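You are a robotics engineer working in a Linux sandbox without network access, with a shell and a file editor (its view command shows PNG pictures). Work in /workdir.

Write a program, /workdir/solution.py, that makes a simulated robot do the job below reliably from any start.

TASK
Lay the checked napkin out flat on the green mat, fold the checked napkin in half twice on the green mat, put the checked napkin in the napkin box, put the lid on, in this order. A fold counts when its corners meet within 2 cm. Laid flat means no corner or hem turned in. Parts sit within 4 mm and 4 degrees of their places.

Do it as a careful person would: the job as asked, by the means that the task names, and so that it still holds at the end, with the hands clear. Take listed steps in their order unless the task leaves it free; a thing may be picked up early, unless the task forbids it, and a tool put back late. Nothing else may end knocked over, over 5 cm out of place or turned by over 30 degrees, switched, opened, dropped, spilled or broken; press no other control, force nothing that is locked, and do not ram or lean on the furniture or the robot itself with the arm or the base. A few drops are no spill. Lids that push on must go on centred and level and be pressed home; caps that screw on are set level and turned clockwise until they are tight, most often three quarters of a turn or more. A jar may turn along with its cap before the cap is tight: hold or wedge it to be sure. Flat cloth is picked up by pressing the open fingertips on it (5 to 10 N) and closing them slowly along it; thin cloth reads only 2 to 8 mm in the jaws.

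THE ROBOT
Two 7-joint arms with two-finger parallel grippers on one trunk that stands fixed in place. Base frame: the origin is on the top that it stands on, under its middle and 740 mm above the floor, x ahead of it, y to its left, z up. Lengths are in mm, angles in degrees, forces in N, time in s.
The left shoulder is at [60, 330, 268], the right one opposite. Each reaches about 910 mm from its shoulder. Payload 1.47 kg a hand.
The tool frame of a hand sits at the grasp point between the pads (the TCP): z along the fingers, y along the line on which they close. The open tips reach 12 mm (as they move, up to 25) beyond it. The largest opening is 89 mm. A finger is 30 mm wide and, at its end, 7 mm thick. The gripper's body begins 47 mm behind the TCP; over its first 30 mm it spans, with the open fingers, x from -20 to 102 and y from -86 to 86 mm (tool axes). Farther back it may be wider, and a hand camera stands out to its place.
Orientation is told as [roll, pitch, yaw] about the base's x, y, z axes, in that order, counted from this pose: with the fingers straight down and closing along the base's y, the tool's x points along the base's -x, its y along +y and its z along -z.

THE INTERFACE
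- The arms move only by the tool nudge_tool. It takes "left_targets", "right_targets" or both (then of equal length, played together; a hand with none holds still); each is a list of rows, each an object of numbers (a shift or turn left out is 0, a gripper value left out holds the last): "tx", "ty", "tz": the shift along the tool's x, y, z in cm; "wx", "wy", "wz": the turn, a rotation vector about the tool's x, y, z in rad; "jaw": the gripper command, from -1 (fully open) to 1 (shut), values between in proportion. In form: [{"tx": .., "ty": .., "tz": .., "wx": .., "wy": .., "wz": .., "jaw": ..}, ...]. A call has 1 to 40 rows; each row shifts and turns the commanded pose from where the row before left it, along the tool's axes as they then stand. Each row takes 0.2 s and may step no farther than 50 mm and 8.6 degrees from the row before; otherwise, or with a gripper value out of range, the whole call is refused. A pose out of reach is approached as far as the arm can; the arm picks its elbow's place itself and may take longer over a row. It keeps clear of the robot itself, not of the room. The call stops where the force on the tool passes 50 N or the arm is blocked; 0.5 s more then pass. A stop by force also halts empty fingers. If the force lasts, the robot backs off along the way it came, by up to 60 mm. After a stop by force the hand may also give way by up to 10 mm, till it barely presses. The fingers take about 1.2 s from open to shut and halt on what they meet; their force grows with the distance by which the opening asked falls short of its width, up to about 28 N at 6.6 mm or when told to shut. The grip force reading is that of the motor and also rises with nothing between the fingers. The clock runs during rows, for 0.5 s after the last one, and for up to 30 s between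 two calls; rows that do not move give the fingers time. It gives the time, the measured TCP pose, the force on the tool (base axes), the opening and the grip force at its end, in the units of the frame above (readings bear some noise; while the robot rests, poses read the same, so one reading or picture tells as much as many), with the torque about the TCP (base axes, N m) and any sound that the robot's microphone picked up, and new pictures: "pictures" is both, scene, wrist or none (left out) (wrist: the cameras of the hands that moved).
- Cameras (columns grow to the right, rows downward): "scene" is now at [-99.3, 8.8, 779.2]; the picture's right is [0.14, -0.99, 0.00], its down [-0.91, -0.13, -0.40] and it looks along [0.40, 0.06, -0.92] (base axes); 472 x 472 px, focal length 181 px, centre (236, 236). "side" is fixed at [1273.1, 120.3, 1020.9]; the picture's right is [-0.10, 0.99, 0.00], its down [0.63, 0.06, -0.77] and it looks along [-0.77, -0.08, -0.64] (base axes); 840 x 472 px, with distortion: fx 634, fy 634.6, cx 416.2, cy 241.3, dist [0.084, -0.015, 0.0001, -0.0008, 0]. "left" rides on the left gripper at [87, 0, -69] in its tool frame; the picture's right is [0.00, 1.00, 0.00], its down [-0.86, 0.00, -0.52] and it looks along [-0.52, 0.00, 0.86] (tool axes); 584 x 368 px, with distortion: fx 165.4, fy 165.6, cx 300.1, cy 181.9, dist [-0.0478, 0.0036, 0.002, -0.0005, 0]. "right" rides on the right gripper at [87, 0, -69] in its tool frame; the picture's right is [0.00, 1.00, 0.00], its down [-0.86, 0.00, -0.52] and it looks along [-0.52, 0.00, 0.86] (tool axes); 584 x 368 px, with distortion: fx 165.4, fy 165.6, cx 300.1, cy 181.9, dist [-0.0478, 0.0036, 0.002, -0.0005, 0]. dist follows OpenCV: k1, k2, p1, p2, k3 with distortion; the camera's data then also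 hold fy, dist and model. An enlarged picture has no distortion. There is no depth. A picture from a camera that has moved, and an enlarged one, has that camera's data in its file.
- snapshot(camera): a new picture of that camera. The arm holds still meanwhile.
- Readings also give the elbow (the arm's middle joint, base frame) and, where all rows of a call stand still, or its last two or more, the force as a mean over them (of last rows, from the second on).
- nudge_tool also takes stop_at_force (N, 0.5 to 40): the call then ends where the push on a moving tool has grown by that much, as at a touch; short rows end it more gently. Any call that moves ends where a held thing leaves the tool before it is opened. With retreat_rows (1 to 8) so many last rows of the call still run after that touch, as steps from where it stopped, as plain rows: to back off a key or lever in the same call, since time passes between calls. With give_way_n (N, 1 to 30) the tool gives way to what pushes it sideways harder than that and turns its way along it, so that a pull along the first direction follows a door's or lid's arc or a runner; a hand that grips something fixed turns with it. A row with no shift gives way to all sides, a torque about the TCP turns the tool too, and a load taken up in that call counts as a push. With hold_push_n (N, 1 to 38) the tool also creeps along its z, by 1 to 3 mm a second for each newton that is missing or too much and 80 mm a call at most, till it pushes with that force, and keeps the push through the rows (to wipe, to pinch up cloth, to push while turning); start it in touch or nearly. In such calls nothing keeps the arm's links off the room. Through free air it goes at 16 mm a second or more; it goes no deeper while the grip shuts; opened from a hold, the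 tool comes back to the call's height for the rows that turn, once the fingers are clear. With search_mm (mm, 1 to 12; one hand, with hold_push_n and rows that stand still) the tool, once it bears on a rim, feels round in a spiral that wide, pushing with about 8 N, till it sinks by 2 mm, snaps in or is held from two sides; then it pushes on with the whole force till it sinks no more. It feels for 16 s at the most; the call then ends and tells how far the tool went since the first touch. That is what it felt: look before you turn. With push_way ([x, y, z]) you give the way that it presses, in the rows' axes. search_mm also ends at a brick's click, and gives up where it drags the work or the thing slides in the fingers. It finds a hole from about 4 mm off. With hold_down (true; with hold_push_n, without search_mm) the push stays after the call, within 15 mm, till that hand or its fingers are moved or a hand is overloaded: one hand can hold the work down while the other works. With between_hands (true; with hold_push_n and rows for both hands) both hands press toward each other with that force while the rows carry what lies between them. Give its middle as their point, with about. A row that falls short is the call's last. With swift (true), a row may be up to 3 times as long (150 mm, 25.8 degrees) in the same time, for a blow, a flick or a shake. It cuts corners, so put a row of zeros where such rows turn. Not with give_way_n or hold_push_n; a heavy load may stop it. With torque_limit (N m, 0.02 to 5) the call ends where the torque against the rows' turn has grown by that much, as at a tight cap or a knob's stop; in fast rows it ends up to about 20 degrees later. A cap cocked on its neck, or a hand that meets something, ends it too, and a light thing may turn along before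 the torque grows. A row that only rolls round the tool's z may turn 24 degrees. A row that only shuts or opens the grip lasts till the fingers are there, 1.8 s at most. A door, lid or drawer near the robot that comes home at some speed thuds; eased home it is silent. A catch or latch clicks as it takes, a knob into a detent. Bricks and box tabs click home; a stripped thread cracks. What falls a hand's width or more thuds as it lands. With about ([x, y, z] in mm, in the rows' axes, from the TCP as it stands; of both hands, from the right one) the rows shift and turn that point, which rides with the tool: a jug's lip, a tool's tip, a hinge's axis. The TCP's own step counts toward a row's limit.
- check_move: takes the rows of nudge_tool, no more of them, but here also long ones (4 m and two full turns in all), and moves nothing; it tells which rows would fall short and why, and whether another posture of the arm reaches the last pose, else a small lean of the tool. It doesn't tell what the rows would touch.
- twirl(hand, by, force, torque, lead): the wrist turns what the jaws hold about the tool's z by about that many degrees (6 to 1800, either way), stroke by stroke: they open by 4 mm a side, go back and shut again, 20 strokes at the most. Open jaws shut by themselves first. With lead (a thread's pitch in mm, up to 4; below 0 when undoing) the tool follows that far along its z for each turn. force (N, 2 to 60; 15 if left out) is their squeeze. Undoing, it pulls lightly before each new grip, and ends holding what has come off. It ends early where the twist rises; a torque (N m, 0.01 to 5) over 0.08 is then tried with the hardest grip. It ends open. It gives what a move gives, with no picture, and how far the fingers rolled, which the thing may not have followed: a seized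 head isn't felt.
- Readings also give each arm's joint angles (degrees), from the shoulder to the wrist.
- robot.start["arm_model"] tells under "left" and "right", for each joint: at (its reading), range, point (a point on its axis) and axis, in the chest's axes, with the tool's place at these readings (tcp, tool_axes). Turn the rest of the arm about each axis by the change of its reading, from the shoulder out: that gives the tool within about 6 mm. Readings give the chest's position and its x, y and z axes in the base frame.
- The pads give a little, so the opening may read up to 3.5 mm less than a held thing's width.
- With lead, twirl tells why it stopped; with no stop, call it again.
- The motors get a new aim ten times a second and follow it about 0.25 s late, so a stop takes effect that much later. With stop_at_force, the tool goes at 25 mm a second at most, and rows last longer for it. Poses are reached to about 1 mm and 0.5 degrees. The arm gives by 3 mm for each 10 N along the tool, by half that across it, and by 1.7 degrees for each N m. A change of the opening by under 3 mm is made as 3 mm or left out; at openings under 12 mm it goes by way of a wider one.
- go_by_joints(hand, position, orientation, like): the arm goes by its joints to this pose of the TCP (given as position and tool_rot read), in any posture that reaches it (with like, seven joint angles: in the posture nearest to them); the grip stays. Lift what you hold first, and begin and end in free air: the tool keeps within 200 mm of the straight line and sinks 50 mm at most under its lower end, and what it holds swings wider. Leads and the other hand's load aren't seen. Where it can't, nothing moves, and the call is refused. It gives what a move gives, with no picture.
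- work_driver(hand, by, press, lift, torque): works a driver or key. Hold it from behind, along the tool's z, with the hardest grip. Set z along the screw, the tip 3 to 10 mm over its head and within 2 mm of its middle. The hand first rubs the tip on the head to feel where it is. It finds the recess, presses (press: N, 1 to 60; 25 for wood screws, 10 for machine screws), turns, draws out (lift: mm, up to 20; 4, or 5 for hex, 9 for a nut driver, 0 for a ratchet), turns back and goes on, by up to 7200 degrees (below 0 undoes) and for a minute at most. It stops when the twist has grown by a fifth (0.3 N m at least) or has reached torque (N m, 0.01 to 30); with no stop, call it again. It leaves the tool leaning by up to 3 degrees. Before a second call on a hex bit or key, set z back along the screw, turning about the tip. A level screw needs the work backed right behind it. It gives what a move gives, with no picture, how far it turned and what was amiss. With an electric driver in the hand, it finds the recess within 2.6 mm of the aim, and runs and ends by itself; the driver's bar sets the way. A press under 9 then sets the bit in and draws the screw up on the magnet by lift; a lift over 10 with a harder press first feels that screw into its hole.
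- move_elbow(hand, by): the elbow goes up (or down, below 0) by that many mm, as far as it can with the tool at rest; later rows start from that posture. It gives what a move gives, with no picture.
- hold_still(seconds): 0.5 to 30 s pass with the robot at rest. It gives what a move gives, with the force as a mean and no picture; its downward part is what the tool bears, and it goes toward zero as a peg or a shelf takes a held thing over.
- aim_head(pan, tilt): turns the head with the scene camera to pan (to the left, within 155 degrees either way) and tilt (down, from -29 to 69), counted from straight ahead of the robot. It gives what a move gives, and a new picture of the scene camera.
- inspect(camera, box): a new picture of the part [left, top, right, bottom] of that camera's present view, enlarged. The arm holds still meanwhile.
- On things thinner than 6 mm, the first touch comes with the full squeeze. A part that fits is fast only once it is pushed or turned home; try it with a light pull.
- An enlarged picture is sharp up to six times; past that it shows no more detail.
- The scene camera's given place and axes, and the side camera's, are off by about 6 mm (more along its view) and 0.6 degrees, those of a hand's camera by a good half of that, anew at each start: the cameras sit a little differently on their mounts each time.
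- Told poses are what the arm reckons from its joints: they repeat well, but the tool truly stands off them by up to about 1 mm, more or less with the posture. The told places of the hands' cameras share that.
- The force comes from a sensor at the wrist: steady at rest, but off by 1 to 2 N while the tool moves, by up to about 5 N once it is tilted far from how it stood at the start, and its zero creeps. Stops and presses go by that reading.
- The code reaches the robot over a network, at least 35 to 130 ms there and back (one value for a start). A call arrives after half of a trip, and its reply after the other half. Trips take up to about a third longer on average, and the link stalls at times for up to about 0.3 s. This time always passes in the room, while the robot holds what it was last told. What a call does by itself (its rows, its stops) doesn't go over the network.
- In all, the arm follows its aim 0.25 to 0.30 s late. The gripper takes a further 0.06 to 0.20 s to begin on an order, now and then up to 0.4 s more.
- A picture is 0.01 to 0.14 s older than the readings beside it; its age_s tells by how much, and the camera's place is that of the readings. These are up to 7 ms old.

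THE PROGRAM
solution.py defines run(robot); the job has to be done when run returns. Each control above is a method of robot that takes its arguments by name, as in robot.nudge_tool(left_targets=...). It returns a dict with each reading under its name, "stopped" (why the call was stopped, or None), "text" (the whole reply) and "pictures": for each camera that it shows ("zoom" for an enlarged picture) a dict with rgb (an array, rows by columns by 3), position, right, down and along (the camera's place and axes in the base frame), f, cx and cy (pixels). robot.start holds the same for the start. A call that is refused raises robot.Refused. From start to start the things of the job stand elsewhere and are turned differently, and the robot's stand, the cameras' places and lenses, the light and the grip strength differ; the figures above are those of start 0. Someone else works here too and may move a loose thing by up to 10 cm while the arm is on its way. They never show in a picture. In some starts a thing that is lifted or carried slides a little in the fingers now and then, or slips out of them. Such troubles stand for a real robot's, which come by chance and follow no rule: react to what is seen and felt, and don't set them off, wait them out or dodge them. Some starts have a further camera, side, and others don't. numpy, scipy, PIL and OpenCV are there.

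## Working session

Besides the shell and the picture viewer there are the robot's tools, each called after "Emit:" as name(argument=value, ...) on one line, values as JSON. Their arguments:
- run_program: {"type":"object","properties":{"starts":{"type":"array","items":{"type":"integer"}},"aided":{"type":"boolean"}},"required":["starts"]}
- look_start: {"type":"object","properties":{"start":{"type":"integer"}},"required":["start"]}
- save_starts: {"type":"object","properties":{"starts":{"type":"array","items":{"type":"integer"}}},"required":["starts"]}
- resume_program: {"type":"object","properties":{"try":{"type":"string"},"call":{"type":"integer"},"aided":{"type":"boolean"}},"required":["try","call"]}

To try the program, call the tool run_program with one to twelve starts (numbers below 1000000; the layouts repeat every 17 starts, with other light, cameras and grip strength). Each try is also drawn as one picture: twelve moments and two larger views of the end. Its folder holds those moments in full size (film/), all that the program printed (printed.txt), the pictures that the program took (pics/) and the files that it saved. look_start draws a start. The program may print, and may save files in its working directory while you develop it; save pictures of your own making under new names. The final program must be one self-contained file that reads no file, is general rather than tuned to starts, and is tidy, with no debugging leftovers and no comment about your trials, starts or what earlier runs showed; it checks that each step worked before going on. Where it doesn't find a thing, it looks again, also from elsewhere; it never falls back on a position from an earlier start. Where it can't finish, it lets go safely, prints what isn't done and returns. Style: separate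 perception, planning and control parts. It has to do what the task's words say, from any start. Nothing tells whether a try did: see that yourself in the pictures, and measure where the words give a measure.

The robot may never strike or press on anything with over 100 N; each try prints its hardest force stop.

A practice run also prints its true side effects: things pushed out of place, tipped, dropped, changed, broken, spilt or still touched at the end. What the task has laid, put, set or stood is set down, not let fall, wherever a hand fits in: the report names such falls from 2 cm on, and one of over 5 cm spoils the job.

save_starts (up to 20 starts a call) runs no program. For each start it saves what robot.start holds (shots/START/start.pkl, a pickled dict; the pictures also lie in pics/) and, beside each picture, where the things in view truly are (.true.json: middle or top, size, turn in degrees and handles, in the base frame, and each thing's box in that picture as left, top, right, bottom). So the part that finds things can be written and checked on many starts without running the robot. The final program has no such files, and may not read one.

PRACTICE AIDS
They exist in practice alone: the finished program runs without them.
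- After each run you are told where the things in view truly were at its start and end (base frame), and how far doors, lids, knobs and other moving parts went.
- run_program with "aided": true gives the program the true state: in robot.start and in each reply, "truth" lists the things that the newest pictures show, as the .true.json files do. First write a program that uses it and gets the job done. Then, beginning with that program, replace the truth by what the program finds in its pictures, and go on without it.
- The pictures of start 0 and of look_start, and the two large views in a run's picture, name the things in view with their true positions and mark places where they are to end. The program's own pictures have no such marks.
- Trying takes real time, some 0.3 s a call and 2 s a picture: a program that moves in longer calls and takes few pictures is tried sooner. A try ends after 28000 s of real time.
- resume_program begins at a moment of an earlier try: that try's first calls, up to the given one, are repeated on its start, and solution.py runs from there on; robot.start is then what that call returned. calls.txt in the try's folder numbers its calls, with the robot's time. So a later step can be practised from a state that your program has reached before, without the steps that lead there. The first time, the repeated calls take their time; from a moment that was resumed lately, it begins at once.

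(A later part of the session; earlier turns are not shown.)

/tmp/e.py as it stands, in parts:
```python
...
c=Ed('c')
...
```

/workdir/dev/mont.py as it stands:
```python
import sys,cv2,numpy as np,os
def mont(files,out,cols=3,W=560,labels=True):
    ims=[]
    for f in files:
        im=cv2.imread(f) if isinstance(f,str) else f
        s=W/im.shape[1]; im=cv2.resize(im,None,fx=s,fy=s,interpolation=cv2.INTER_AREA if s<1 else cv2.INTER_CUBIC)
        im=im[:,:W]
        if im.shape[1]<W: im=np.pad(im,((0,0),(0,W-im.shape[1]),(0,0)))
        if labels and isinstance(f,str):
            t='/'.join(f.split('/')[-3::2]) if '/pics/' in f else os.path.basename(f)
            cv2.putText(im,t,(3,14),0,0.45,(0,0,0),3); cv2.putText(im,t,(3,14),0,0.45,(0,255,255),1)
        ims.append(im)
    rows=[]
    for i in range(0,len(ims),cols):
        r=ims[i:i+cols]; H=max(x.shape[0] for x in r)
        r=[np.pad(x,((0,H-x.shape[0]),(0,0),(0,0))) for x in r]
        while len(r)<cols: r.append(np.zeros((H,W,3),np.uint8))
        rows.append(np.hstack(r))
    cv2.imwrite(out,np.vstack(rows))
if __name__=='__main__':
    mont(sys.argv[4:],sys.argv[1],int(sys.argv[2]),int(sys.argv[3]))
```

View /workdir/v/m.png

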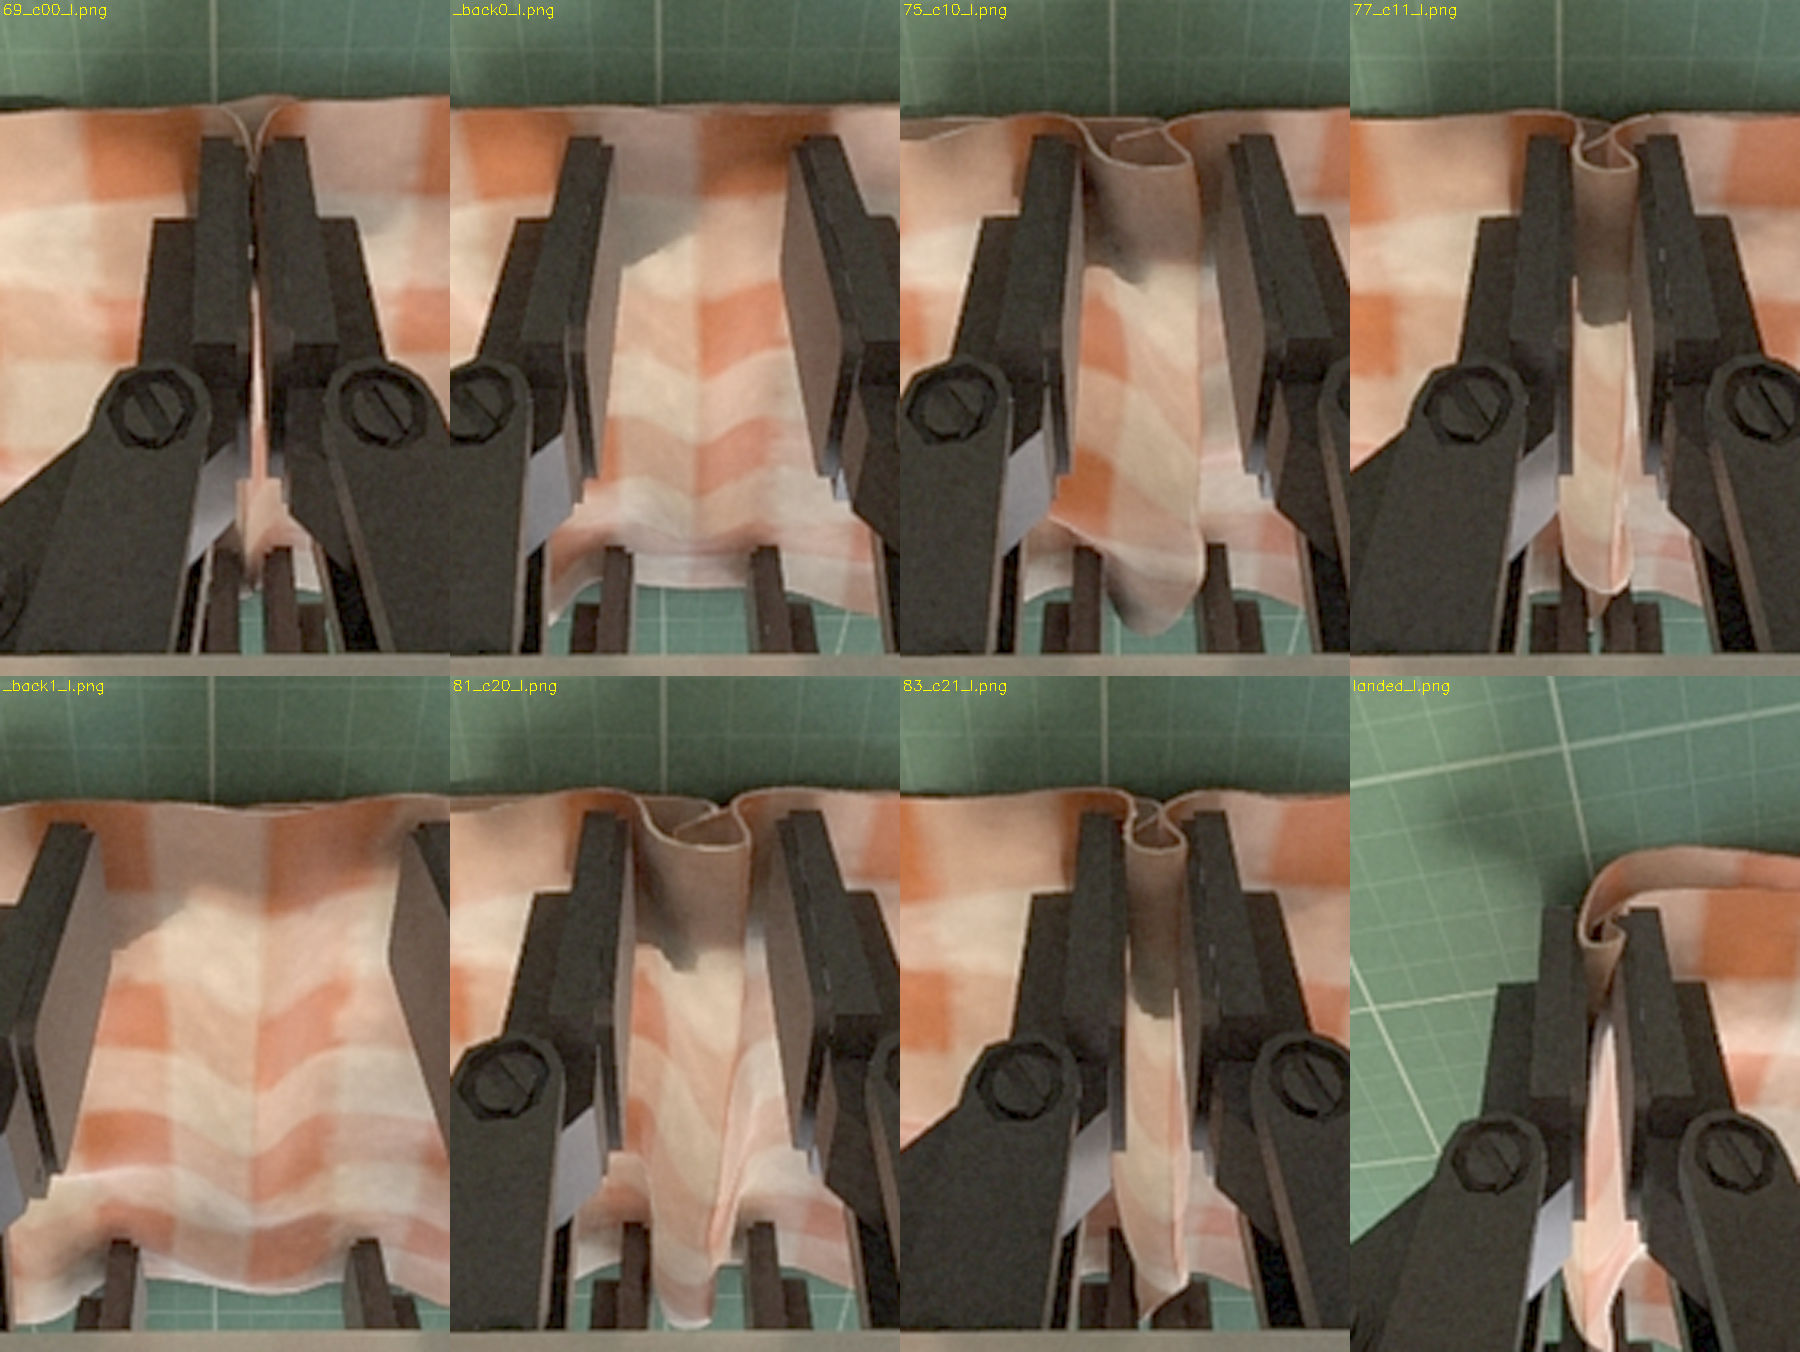

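```bash
cd /workdir && for r in $(ls -d runs/0[3-7]*_start8); do v=$(grep -h "INFO variant" $r/log.txt 2>/dev/null| head -1 | cut -c20-90); res=$(grep -h RESULT $r/log.txt 2>/dev/null| tail -1 | cut -c15-60); echo "$(basename $r) $v | $res"; done; ls -la --time-style=+%H:%M dev/x*.py | awk '{print $6,$7,$5}' | sort | tail -28 | tr '\n' ';'
```

```text
039_start8  | [7, 13, 16, 23, 24, 24] top 24.0
040_start8  039_start8,lean,10,10,18 | [4, 104, 114, 114, 125, 129] top 30.0
041_start8  039_start8,pressed,35,40,10 | [27, 71, 80, 96, 125, 127] top 30.0
042_start8  039_start8,pressed,35,40,24 | [27, 109, 125, 132, 160, 172] top 34.0
043_start8  039_start8,regrip,45,26,22 | [9, 27, 28, 33, 35, 44] top 26.0
044_start8  039_start8,explore,0,0/45/0,40/45/0,80/45/0,80/45/20,100/70/20 | 
045_start8  039_start8,explore,12,0/45/0,0/45/25,40/45/25,60/70/25,80/90/35 | 
046_start8  039_start8,tow,45,28,15,38 | [4, 14, 15, 18, 21, 23] top 19.0
047_start8  039_start8,tow,45,40,25,40 | [4, 7, 10, 11, 13, 20] top 20.0
048_start8  039_start8,feed,45,30,26,40,15,4 | [6, 15, 19, 30, 34, 48] top 23.0
049_start8  039_start8,feed,45,36,34,40,12,10 | [20, 59, 61, 74, 83, 94] top 35.0
050_start8  039_start8,feed,30,30,28,40,20,0 | [6, 118, 140, 146, 156, 160] top 30.0
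051_start8  039_start8,deep,45,20,35,32,20,40,0 | [5, 6, 7, 16, 18, 19] top 17.0
052_start8  039_start8,deep,35,8,30,30,18,40,4 | [5, 7, 9, 24, 30, 33] top 27.0
053_start8  039_start8,spread,1,32,66,84,0,18 | [5, 25, 28, 30, 52, 56] top 33.0
054_start8  039_start8,spread,0,24,60,84,14,18 | [4, 11, 13, 14, 14, 23] top 22.0
055_start8  039_start8,strip,6,12,12,50 | [17, 88, 112, 117, 184, 194] top 36.0
056_start8  039_start8,tow,45,18,10,40,n152 | [6, 9, 11, 11, 14, 15] top 19.0
057_start8  039_start8,n150 | [11, 108, 116, 121, 181, 190] top 31.0
058_start8  039_start8,probe=1 | [43, 96, 98, 105, 130, 146] top 36.0
059_start8  039_start8,a,deep=20,alpha=0,beta=10,l2=0,out=0,H=45,tips=10 | 
060_start8  039_start8,s,regrip=0 | 
061_start8  039_start8,a,along=82,tips=18,op=30,beta=12,l2=3 | 
062_start8  039_start8,a,along=82,tips=18,op=30,beta=12,l2=3,H2=70,far=42,sink=14 | [5, 56, 68, 72, 76, 80] top 46.0
063_start8  039_start8,12,along=86,tips=16,op=32,beta=12,l2=11 | [17, 23, 103, 118, 122, 137] top 29.0
064_start8  039_start8,mm,along=124,tips=6,op=38,beta=6,l2=0 | [34, 65, 78, 86, 105, 118] top 40.0
065_start8  039_start8,mm | [4, 4, 6, 24, 25, 27] top 21.0
066_start8  039_start8,pack | 
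067_start8  039_start8,pack | [1, 10, 10, 14, 14, 15] top 25.0
069_start8  | 
070_start8  | 
072_start8  R=16,ov=10 | 
073_start8  R=16,ov=10 | 
074_start8  R=22,ov=9,m=22 | 
075_start8  op=80,F=8 | [17, 28, 51, 58, 69, 80] top 26.0
076_start8  op=72,back=28,pack=1 | [6, 15, 19, 20, 29, 29] top 53.0
077_start8  ops=26/48/48 | [17, 18, 18, 25, 35, 39] top 20.0
03:33 dev/x23.py 6439;04:19 dev/x25.py 2215;05:29 dev/x28.py 5207;06:02 dev/x29.py 3343;06:55 dev/x30.py 5266;07:13 dev/x32.py 4897;07:20 dev/x34.py 5554;07:20 dev/x34_.py 1784;07:20 dev/xlib.py 2508;07:20 dev/xmid.py 1262;07:42 dev/x37.py 797;07:53 dev/x39.py 2235;10:18 dev/x40.py 13521;10:30 dev/x41.py 1698;10:51 dev/x42.py 5546;11:08 dev/x43.py 4520;11:35 dev/x44.py 5746;11:43 dev/x45.py 578;11:58 dev/x46.py 965;13:34 dev/x48.py 1751;13:44 dev/x49.py 2102;13:56 dev/x47.py 628;14:51 dev/x50.py 2323;14:56 dev/x51.py 1632;15:03 dev/x52.py 3818;15:17 dev/x53.py 2062;
```

```bash
cd /workdir && grep -n "" runs/071_start5/log.txt | tail -32 | cut -c1-330 | grep -v "File\|^[0-9]*:    [a-z]" | head -24; for s in 14 7 15 10; do grep -E "flat\?|spread|STAGE flat" runs/071_start$s/log.txt | tail -3 | cut -c1-150; done; python3 dev/mont.py v/m.png 3 640 $(ls runs/071_start14/top_*.png | sed -n '11p') $(ls runs/071_start7/top_*.png | sed -n '9p') $(ls runs/071_start15/top_*.png | sed -n '7p'); ls runs/071_start14/top* runs/071_start7/top* runs/071_start15/top* | tr '\n' ' ' | sed 's/runs.071_//g'
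```

```text
275:  NOTE REL hang [[294, -157, 40], [290, 153, 35], [294, -154, 35], [293, 154, 39]]
276:[198 1316s c356.2] nudge 19  l:[ 242.6 -102.8   27.8] [  0.    0.  174.2] F[-0.1, 0.4, 1.0] M[0.0, -0.02, -0.02] o1.9 g27 j[128, 40, 33] r:[ 523.5 -132.4   28.6] [  0.1   0.1 174.2] F[0.2, -0.4, 0.4] M[0.09, 0.03, -0.01] o2.6 g6 j[-61, 53, -6]
277:[199 1318s c356.2] inspe  {'camera': 'right', 'box': [110, 50, 490, 310]}
278:  TRUE napkin [[552, 7, 12], [554, 4, 10], [243, 39, 6], [243, 38, 6]] open 0.49 top 16.0 d [4, 313, 1, 311, 311, 313]
279:  NOTE REL landed [[152, -157, 10], [156, 156, 6], [155, -155, 12], [155, 156, 6]]
280:[200 1326s c358.3] nudge 7  l:[ 238.7 -138.7   62.4] [  0.    0.  174.2] F[-0.2, 0.0, 0.2] M[0.0, -0.03, 0.0] o28.2 g0 j[126, 37, 38] r:[ 520.3 -168.2   63.1] [  0.1   0.1 174.2] F[-0.1, -0.5, 0.1] M[0.07, -0.02, 0.0] o28.5 g0 j[-67, 49, -8]
281:[201 1330s c360.8] nudge 32  l:[ 182.3 -133.2  109.6] [ -0.1   0.  174.3] F[-0.2, 0.1, 0.4] M[-0.01, -0.03, -0.01] o89.0 g0 j[118, 26, 50] r:[ 590.  -174.5  109.5] [  0.1  -0.1 174.2] F[-0.2, -0.7, -0.2] M[0.12, -0.03, -0.01] o89.0 g0 j[-37, 21, 8]
282:    ! left hand out of reach, approached as far as the arm can: row 3 (row 3: the arm would meet the other arm; short by 13.0 mm and 0.0 degrees)
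283:  NOTE EXCEPTION Traceback (most recent call last):
286:         ~~~~~~~~~~~~~~~~~~~~~~~~~~~~~~~~~~~~~~~~~~~~~~~~~~~^^^^^^^^^^^^^^^^^
289:                 ~~~~~~~~~~~~~^^^^^^^
294:           ~~~~~~~~~~~^^
299:    ~~~~~~~~~~~~~~~~^^^^^^^^^^^^^^
302:    ~~~~~~~~~^^^^^^^^^^^^^^^^^^^^^^^^^^^^^^^^^^^^^^^^^^^^^^^^^^^^^^^^^^^
305:<run_path>.Setback: the left hand fell short of its aim
306:
  NOTE spread 7.0
  NOTE flat? [315.  317.3 317.  321.4] stray 13.8 short [20.2  2.1  5.6  3.4] skew 3.4 share 1.07
  NOTE STAGE flat call 196
  NOTE spread 5.9
  NOTE flat? [318.3 303.  312.1 302.9] stray 7.0 short [4.3 1.8 9.2 3.2] skew 6.9 share 1.01
  NOTE STAGE flat call 168
  NOTE spread -2.1
  NOTE flat? [307.4 304.8 315.8 315. ] stray 4.2 short [2.2 0.5 4.1 1.6] skew 9.6 share 1.02
  NOTE STAGE flat call 141
  NOTE flat? [305.1 207.8 207.2 311.9] stray 16.4 short [14.1 12.6  9.5 20. ] skew 69.7 share 0.65
  NOTE flat? [267.2 300.2 283.1 322.7] stray 7.0 short [9.9 1.2 5.5 4.6] skew 6.3 share 0.91
  NOTE STAGE flat call 187
start14/top_01.png start14/top_02.png start14/top_03.png start14/top_04.png start14/top_05.png start14/top_06.png start14/top_07.png start14/top_08.png start14/top_09.png start14/top_10.png start14/top_11.png start14/top_12.png start14/top_13.png start14/top_14.png start14/top_15.png start15/top_01.png start15/top_02.png start15/top_03.png start15/top_04.png start15/top_05.png start15/top_06.png start15/top_07.png start15/top_08.png start15/top_09.png start7/top_01.png start7/top_02.png start7/top_03.png start7/top_04.png start7/top_05.png start7/top_06.png start7/top_07.png start7/top_08.png start7/top_09.png start7/top_10.png start7/top_11.png start7/top_12.png 
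```

View /workdir/v/m.png

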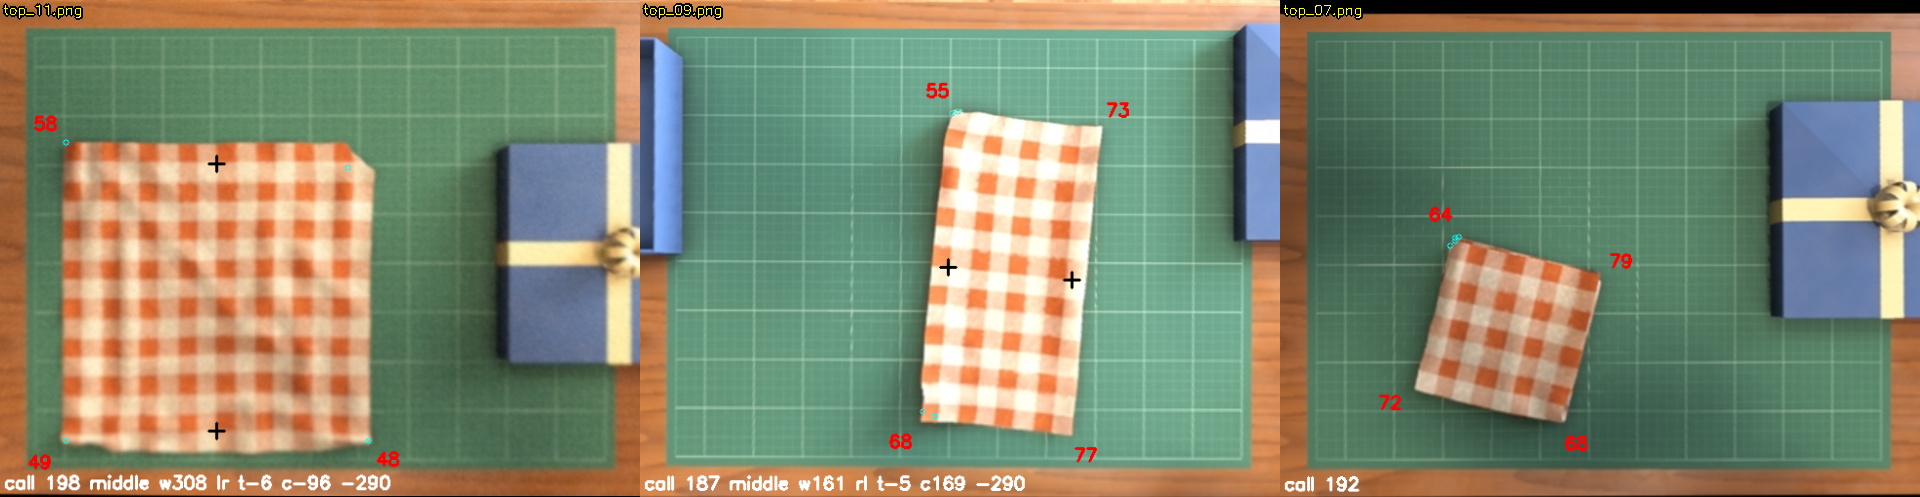

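```bash
cd /workdir && ls runs/076_start8/top* runs/077_start8/top*; python3 dev/mont.py v/m.png 4 480 runs/076_start8/top_0[234].png runs/077_start8/top_02.png $(ls runs/076_start8/peek_*drag*.png) runs/076_start8/film/$(ls runs/076_start8/film | tail -1); grep -E "FOLD|PACK" runs/07[67]_start8/log.txt; grep -n "nudge" runs/076_start8/log.txt | tail -6 | cut -c1-200
```

```text
runs/076_start8/top_01.png
runs/076_start8/top_02.png
runs/076_start8/top_03.png
runs/076_start8/top_04.png
runs/077_start8/top_01.png
runs/077_start8/top_02.png
runs/076_start8/log.txt:  NOTE FOLD 2 [174.2 172.5 170.6 160.4] 11.2 [ 5.2 12.7  6.8  6.3]
runs/077_start8/log.txt:  NOTE FOLD 2 [165.4 172.1 177.3 167.2] 11.9 [ 5.8  5.6 13.9  7.8]
87:[213 394s c372.4] nudge 1  l:[333.5 -87.4  40.3] [   3.3    0.1 -101.7] F[0.4, -0.8, -0.6] M[0.12, 0.07, -0.01] o2.1 g28 j[28, -24, 153]
91:[215 409s c374.3] nudge 6  l:[306.6 -83.8  99. ] [  -0.1    0.  -101.3] F[0.5, -0.4, -0.5] M[0.05, 0.05, -0.03] o2.1 g27 j[34, -12, 147]
94:[217 420s c376.3] nudge 7  l:[219.  -66.7  90.4] [   0.     0.  -101.3] F[0.5, -0.7, -0.6] M[0.08, 0.04, -0.03] o2.1 g28 j[38, -6, 151]
97:[219 433s c378.8] nudge 9  l:[135.1 -49.6  40. ] [  -0.1    0.  -101.3] F[0.6, -0.6, -0.9] M[0.08, 0.09, -0.02] o2.1 g28 j[41, -11, 166]
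101:[221 441s c380.9] nudge 7  l:[ 99.5 -43.   73.7] [   0.     0.  -101.2] F[0.6, -0.7, -0.5] M[0.08, 0.09, -0.03] o27.9 g0 j[46, 3, 160]
102:[222 445s c385.4] nudge 18  l:[299.9 480.3 260. ] [ -0.1   0.1 180. ] F[0.3, -1.0, -0.5] M[0.12, 0.07, -0.02] o88.8 g0 j[-31, -23, -9] r:[190.5 -59.1 300.2] [  0.1  11.8 179.8] F[0.5, -0.3, -0.6] 
```

View /workdir/v/m.png

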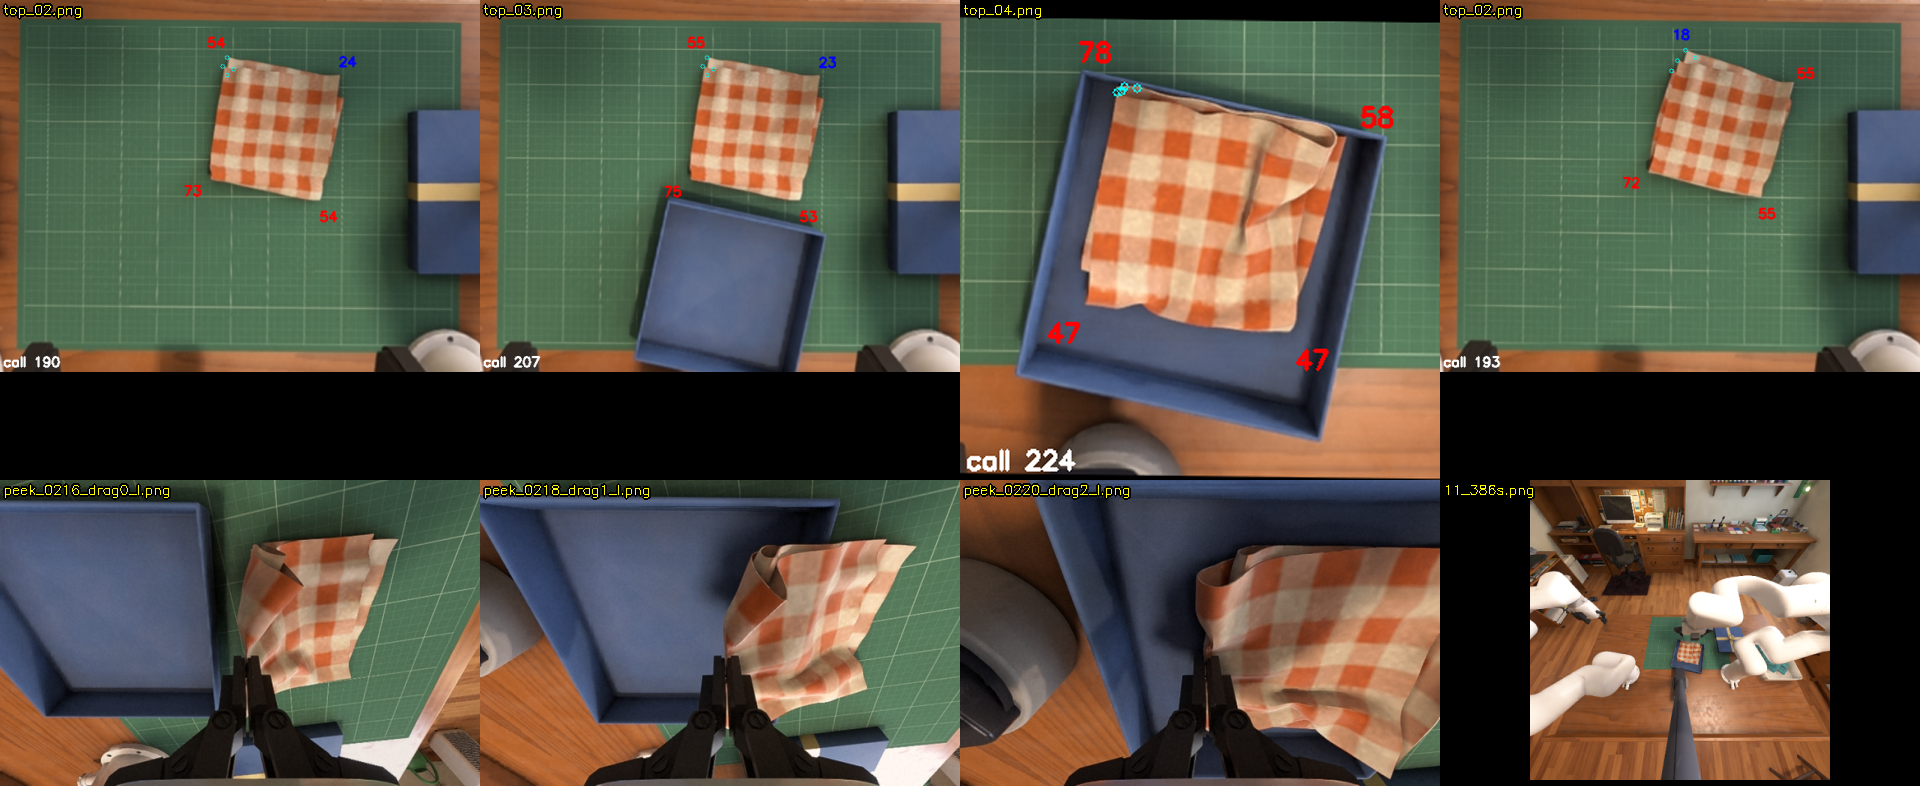

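```bash
cd /workdir && python3 - <<'EOF'
import glob,re
for f in sorted(glob.glob('runs/068_start*/log.txt')+glob.glob('runs/071_start*/log.txt')):
    last=None; top=0; ironed=False
    for l in open(f):
        if 'TRUE napkin' in l: last=l
        if 'NOTE spread' in l: ironed=True; continue
        if 'STAGE flat' in l: print('   ^ accepted'); break
        if 'flat?' in l and last:
            sh=float(l.split('share')[1].strip().strip("'"))
            if sh>0.93: print(f[5:16].replace('_start',' '),'I' if ironed else ' ',re.sub(r'\s+',' ',l[13:]).strip()[:100],'|',last[last.index('open'):].strip(), [c[2] for c in eval(last[14:last.index('open')])])
            ironed=False
EOF
```

```text
068 0/   [319.9 311.7 314.7 311. ] stray 6.9 short [4.6 4.9 3.5 9.1] skew 2.6 share 1.05 | open 0.96 top 11.0 d [303, 298, 314, 303, 437, 425] [2, 1, 1, 1]
   ^ accepted
068 1/   [320. 315.4 312.6 314.2] stray 10.7 short [ 5. 15.5 2.1 8.9] skew 4.3 share 1.05 | open 0.95 top 14.0 d [309, 296, 289, 286, 434, 399] [4, 11, 1, 1]
068 1/   [320.1 313.2 318.9 316.2] stray 9.8 short [ 3.5 14.1 4. 2.5] skew 7.2 share 1.06 | open 0.96 top 14.0 d [310, 305, 292, 286, 434, 409] [1, 12, 1, 1]
068 1/   [313.4 315.1 320.8 317.8] stray 11.1 short [ 9.3 5.3 16.5 3.7] skew 3.2 share 1.06 | open 0.97 top 13.0 d [316, 301, 284, 291, 435, 405] [2, 1, 1, 1]
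068 1/   [315.9 317.8 321.5 316.6] stray 6.4 short [5. 1.3 5.4 8.7] skew 3.1 share 1.07 | open 0.98 top 12.0 d [307, 311, 306, 308, 437, 435] [1, 6, 1, 1]
   ^ accepted
068 10   [307.9 321.7 315. 309.4] stray 7.6 short [0.4 5.2 4.2 4.5] skew 4.9 share 1.04 | open 0.96 top 13.0 d [314, 309, 293, 305, 441, 422] [1, 1, 1, 1]
   ^ accepted
   ^ accepted
068 2/   [318.6 292.9 314.2 319.2] stray 12.7 short [18.3 1.4 5.6 6. ] skew 31.7 share 1.02 | open 0.93 top 25.0 d [273, 305, 294, 311, 405, 432] [1, 1, 1, 1]
068 2/   [308.5 318.1 313.3 313. ] stray 12.1 short [ 1.1 5.8 6.3 14.4] skew 8.6 share 1.03 | open 0.95 top 13.0 d [302, 312, 299, 296, 430, 426] [1, 1, 1, 1]
068 2/   [323. 317.5 313.1 315.8] stray 9.4 short [13.7 2.6 5. 6. ] skew 8.7 share 1.06 | open 0.98 top 11.0 d [310, 308, 294, 314, 435, 433] [1, 1, 1, 1]
   ^ accepted
068 3/   [313.5 316.9 321. 311.4] stray 12.8 short [18.4 4.2 2.8 1.5] skew 0.7 share 1.05 | open 0.97 top 12.0 d [291, 273, 309, 315, 438, 399] [3, 1, 1, 1]
068 3/   [317.3 312.6 310.5 318.5] stray 15.0 short [ 5. 16.5 4.1 21.8] skew 2.7 share 1.04 | open 0.96 top 13.0 d [280, 274, 289, 303, 435, 373] [1, 1, 1, 1]
068 3/   [320. 308.8 319.9 301.9] stray 10.1 short [14.3 1.3 1.8 4.9] skew 4.4 share 1.04 | open 0.92 top 13.0 d [279, 276, 289, 314, 428, 389] [1, 1, 1, 10]
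068 3/   [317.3 314.3 305.5 321.1] stray 13.8 short [ 5.2 1.2 3.8 20.1] skew 6.1 share 1.04 | open 0.96 top 13.0 d [278, 277, 308, 308, 436, 389] [1, 1, 1, 8]
   ^ accepted
068 4/   [318.9 300.6 313.6 309.1] stray 14.4 short [11.6 15.3 1.5 1.4] skew 18.5 share 1.01 | open 0.93 top 22.0 d [265, 305, 290, 302, 396, 426] [1, 1, 1, 12]
   ^ accepted
068 5/   [311.6 321.9 312.7 307.6] stray 29.4 short [ 3.8 4.2 40.4 0.8] skew 6.9 share 1.02 | open 0.94 top 13.0 d [277, 251, 297, 308, 432, 363] [1, 1, 12, 1]
068 5/   [301.9 313.6 320.6 310.9] stray 10.4 short [ 2. 5.2 10.5 0.7] skew 20.2 share 1.02 | open 0.94 top 22.0 d [283, 307, 305, 297, 413, 430] [2, 14, 9, 1]
   ^ accepted
068 6/   [316.7 316.3 313.9 306.9] stray 14.8 short [ 5.1 5.2 6.5 19.1] skew 32.7 share 1.03 | open 0.94 top 12.0 d [306, 303, 302, 282, 445, 397] [1, 12, 2, 2]
068 6/   [312.1 312.6 314.1 317.5] stray 5.0 short [4.4 4.1 2.5 7. ] skew 19.6 share 1.04 | open 0.95 top 13.0 d [303, 303, 304, 300, 443, 412] [1, 13, 1, 13]
   ^ accepted
068 7/   [309. 313. 305. 305.8] stray 16.8 short [ 2.4 25.3 2.6 0.6] skew 12.2 share 1.0 | open 0.94 top 23.0 d [278, 277, 301, 304, 423, 396] [1, 23, 6, 1]
   ^ accepted
068 9/   [317.7 322.3 302.4 307.7] stray 6.4 short [1.9 8.1 4. 0.7] skew 2.2 share 1.03 | open 0.96 top 12.0 d [298, 311, 314, 306, 429, 439] [12, 1, 1, 1]
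   ^ accepted
071 0/   [317.7 313.4 310. 317.6] stray 6.2 short [2.6 0.5 3.2 4.5] skew 3.1 share 1.05 | open 0.96 top 12.0 d [299, 300, 312, 315, 435, 431] [4, 11, 3, 1]
071 0/ I [314.8 315.3 312.7 319.4] stray 4.5 short [6.3 3.4 2.1 3.2] skew 12.8 share 1.06 | open 0.97 top 8.0 d [302, 307, 312, 311, 432, 440] [4, 8, 1, 1]
   ^ accepted
071 1/   [306.7 311.6 318.1 318.4] stray 18.2 short [ 7. 15.8 0.4 27.2] skew 6.0 share 1.03 | open 0.94 top 17.0 d [279, 268, 263, 293, 418, 360] [2, 1, 1, 1]
071 1/   [318.2 311.6 320.7 309.8] stray 16.4 short [23.7 4.3 16.1 1.4] skew 2.6 share 1.05 | open 0.95 top 13.0 d [277, 276, 285, 288, 433, 359] [6, 1, 1, 1]
071 1/   [316.5 315.6 320.7 316.9] stray 18.0 short [ 3.1 24.9 6.9 16.2] skew 0.8 share 1.06 | open 0.97 top 11.0 d [277, 271, 288, 286, 434, 356] [3, 1, 1, 1]
071 1/   [309. 308.9 320. 317.7] stray 19.4 short [21.3 3.5 27.7 6. ] skew 6.4 share 1.03 | open 0.94 top 13.0 d [273, 275, 287, 275, 430, 352] [13, 1, 1, 8]
   ^ accepted
   ^ accepted
071 14   [320.9 311.3 315.7 312.9] stray 10.3 short [ 7.9 14.7 0.9 5.2] skew 1.8 share 1.05 | open 0.95 top 10.0 d [307, 301, 290, 286, 433, 404] [4, 3, 1, 1]
071 14 I [316.7 312.9 319.4 316.7] stray 12.0 short [ 2.9 16.9 2.8 6.6] skew 1.2 share 1.06 | open 0.96 top 8.0 d [308, 313, 287, 285, 436, 406] [3, 4, 1, 1]
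071 14   [312.3 315.7 315. 320.3] stray 11.7 short [17. 3.9 5.5 3.3] skew 2.4 share 1.05 | open 0.95 top 10.0 d [305, 305, 290, 286, 434, 403] [1, 1, 1, 1]
071 14 I [315. 317.3 317. 321.4] stray 13.8 short [20.2 2.1 5.6 3.4] skew 3.4 share 1.07 | open 0.97 top 9.0 d [314, 308, 292, 286, 440, 407] [1, 1, 1, 1]
   ^ accepted
071 15   [303.9 317.4 303.1 309.2] stray 4.1 short [1.9 1.1 0.6 1.6] skew 18.6 share 1.01 | open 0.93 top 14.0 d [296, 313, 294, 307, 419, 437] [10, 1, 1, 1]
071 15 I [307.4 304.8 315.8 315. ] stray 4.2 short [2.2 0.5 4.1 1.6] skew 9.6 share 1.02 | open 0.93 top 14.0 d [283, 310, 313, 303, 429, 426] [11, 1, 1, 1]
   ^ accepted
071 2/   [319.7 315.1 312.3 312.4] stray 5.9 short [5.5 4.6 4.7 5.2] skew 12.0 share 1.05 | open 0.96 top 14.0 d [312, 307, 311, 294, 424, 441] [14, 1, 1, 1]
071 2/ I [318.8 317.6 311.7 314.7] stray 4.1 short [5.1 4.8 1.2 1.2] skew 12.7 share 1.06 | open 0.97 top 14.0 d [311, 313, 310, 301, 427, 445] [14, 1, 1, 1]
071 2/ I [318.6 318. 313.9 314. ] stray 4.4 short [1.2 6.4 2. 2.9] skew 12.3 share 1.06 | open 0.98 top 8.0 d [312, 311, 311, 307, 434, 444] [7, 1, 1, 1]
   ^ accepted
071 4/   [293.8 313.3 278.1 318.9] stray 11.6 short [5.8 7.9 3.2 4.7] skew 2.7 share 0.96 | open 0.87 top 27.0 d [305, 281, 310, 282, 419, 415] [1, 3, 2, 1]
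071 4/ I [315.5 312. 315. 293.2] stray 20.7 short [4.8 4.8 3.9 4.9] skew 6.7 share 1.01 | open 0.94 top 21.0 d [298, 307, 311, 305, 439, 423] [7, 3, 1, 1]
071 4/   [315.5 315.7 309.5 320.7] stray 6.8 short [2.1 7.7 5. 2.7] skew 14.2 share 1.05 | open 0.98 top 12.0 d [313, 304, 310, 298, 441, 426] [1, 5, 1, 1]
071 4/ I [322.2 311.3 316.9 317. ] stray 3.8 short [2.8 3.3 3.4 1.7] skew 18.2 share 1.07 | open 0.98 top 8.0 d [313, 305, 311, 312, 445, 433] [1, 2, 1, 1]
   ^ accepted
071 5/   [311.7 317. 315.8 317.6] stray 5.2 short [5.4 6. 1.4 7.9] skew 7.8 share 1.05 | open 0.97 top 11.0 d [315, 301, 300, 306, 434, 430] [1, 1, 1, 1]
071 5/ I [314.8 317.8 313.2 318.8] stray 7.5 short [ 3.5 5.9 1.6 10.7] skew 4.1 share 1.06 | open 0.98 top 9.0 d [315, 308, 300, 299, 439, 425] [1, 1, 1, 1]
071 5/ I [315. 317.5 315.4 316.7] stray 7.3 short [ 2.5 4.7 2.4 10.4] skew 8.5 share 1.06 | open 0.98 top 10.0 d [312, 313, 300, 301, 438, 429] [1, 1, 1, 1]
071 5/   [317.5 305.6 317.4 304.5] stray 5.9 short [1.7 1.2 2.4 8.9] skew 8.9 share 1.03 | open 0.93 top 15.0 d [291, 312, 293, 306, 431, 419] [1, 1, 1, 1]
071 5/ I [315.2 303. 316. 307.8] stray 7.7 short [0.7 3.7 4.5 8. ] skew 2.9 share 1.02 | open 0.94 top 14.0 d [282, 303, 305, 311, 432, 417] [1, 1, 1, 1]
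   ^ accepted
071 6/   [314.8 314.9 309.7 308.8] stray 7.3 short [2.5 9.5 3.7 1.5] skew 12.9 share 1.03 | open 0.94 top 13.0 d [291, 307, 308, 306, 434, 423] [7, 2, 6, 1]
071 6/ I [314.4 314.8 312.8 311.3] stray 4.9 short [2.2 1.2 5.1 2. ] skew 24.1 share 1.04 | open 0.96 top 10.0 d [305, 311, 306, 312, 445, 427] [4, 4, 2, 1]
   ^ accepted
071 7/   [298.8 316.3 313.8 316.9] stray 16.1 short [21.2 0.8 4.8 6.1] skew 7.2 share 1.02 | open 0.95 top 19.0 d [312, 302, 286, 271, 427, 400] [10, 1, 1, 1]
071 7/   [315.6 308.8 315.7 313.3] stray 15.4 short [ 3.2 21.9 2.9 6.7] skew 4.2 share 1.03 | open 0.96 top 12.0 d [310, 303, 290, 279, 434, 400] [2, 1, 1, 1]
071 7/   [304.5 311.5 306.6 315.3] stray 10.9 short [ 1.4 15.9 3.9 1.4] skew 1.2 share 1.01 | open 0.94 top 19.0 d [292, 310, 280, 302, 426, 411] [2, 1, 1, 1]
071 7/ I [318.3 303. 312.1 302.9] stray 7.0 short [4.3 1.8 9.2 3.2] skew 6.9 share 1.01 | open 0.93 top 11.0 d [285, 313, 282, 307, 421, 420] [2, 1, 1, 1]
   ^ accepted
071 9/   [318.8 310.4 312.1 322.3] stray 5.8 short [3.8 2.6 5. 3.2] skew 17.5 share 1.06 | open 0.95 top 20.0 d [296, 299, 312, 310, 441, 419] [2, 20, 9, 1]
   ^ accepted
```

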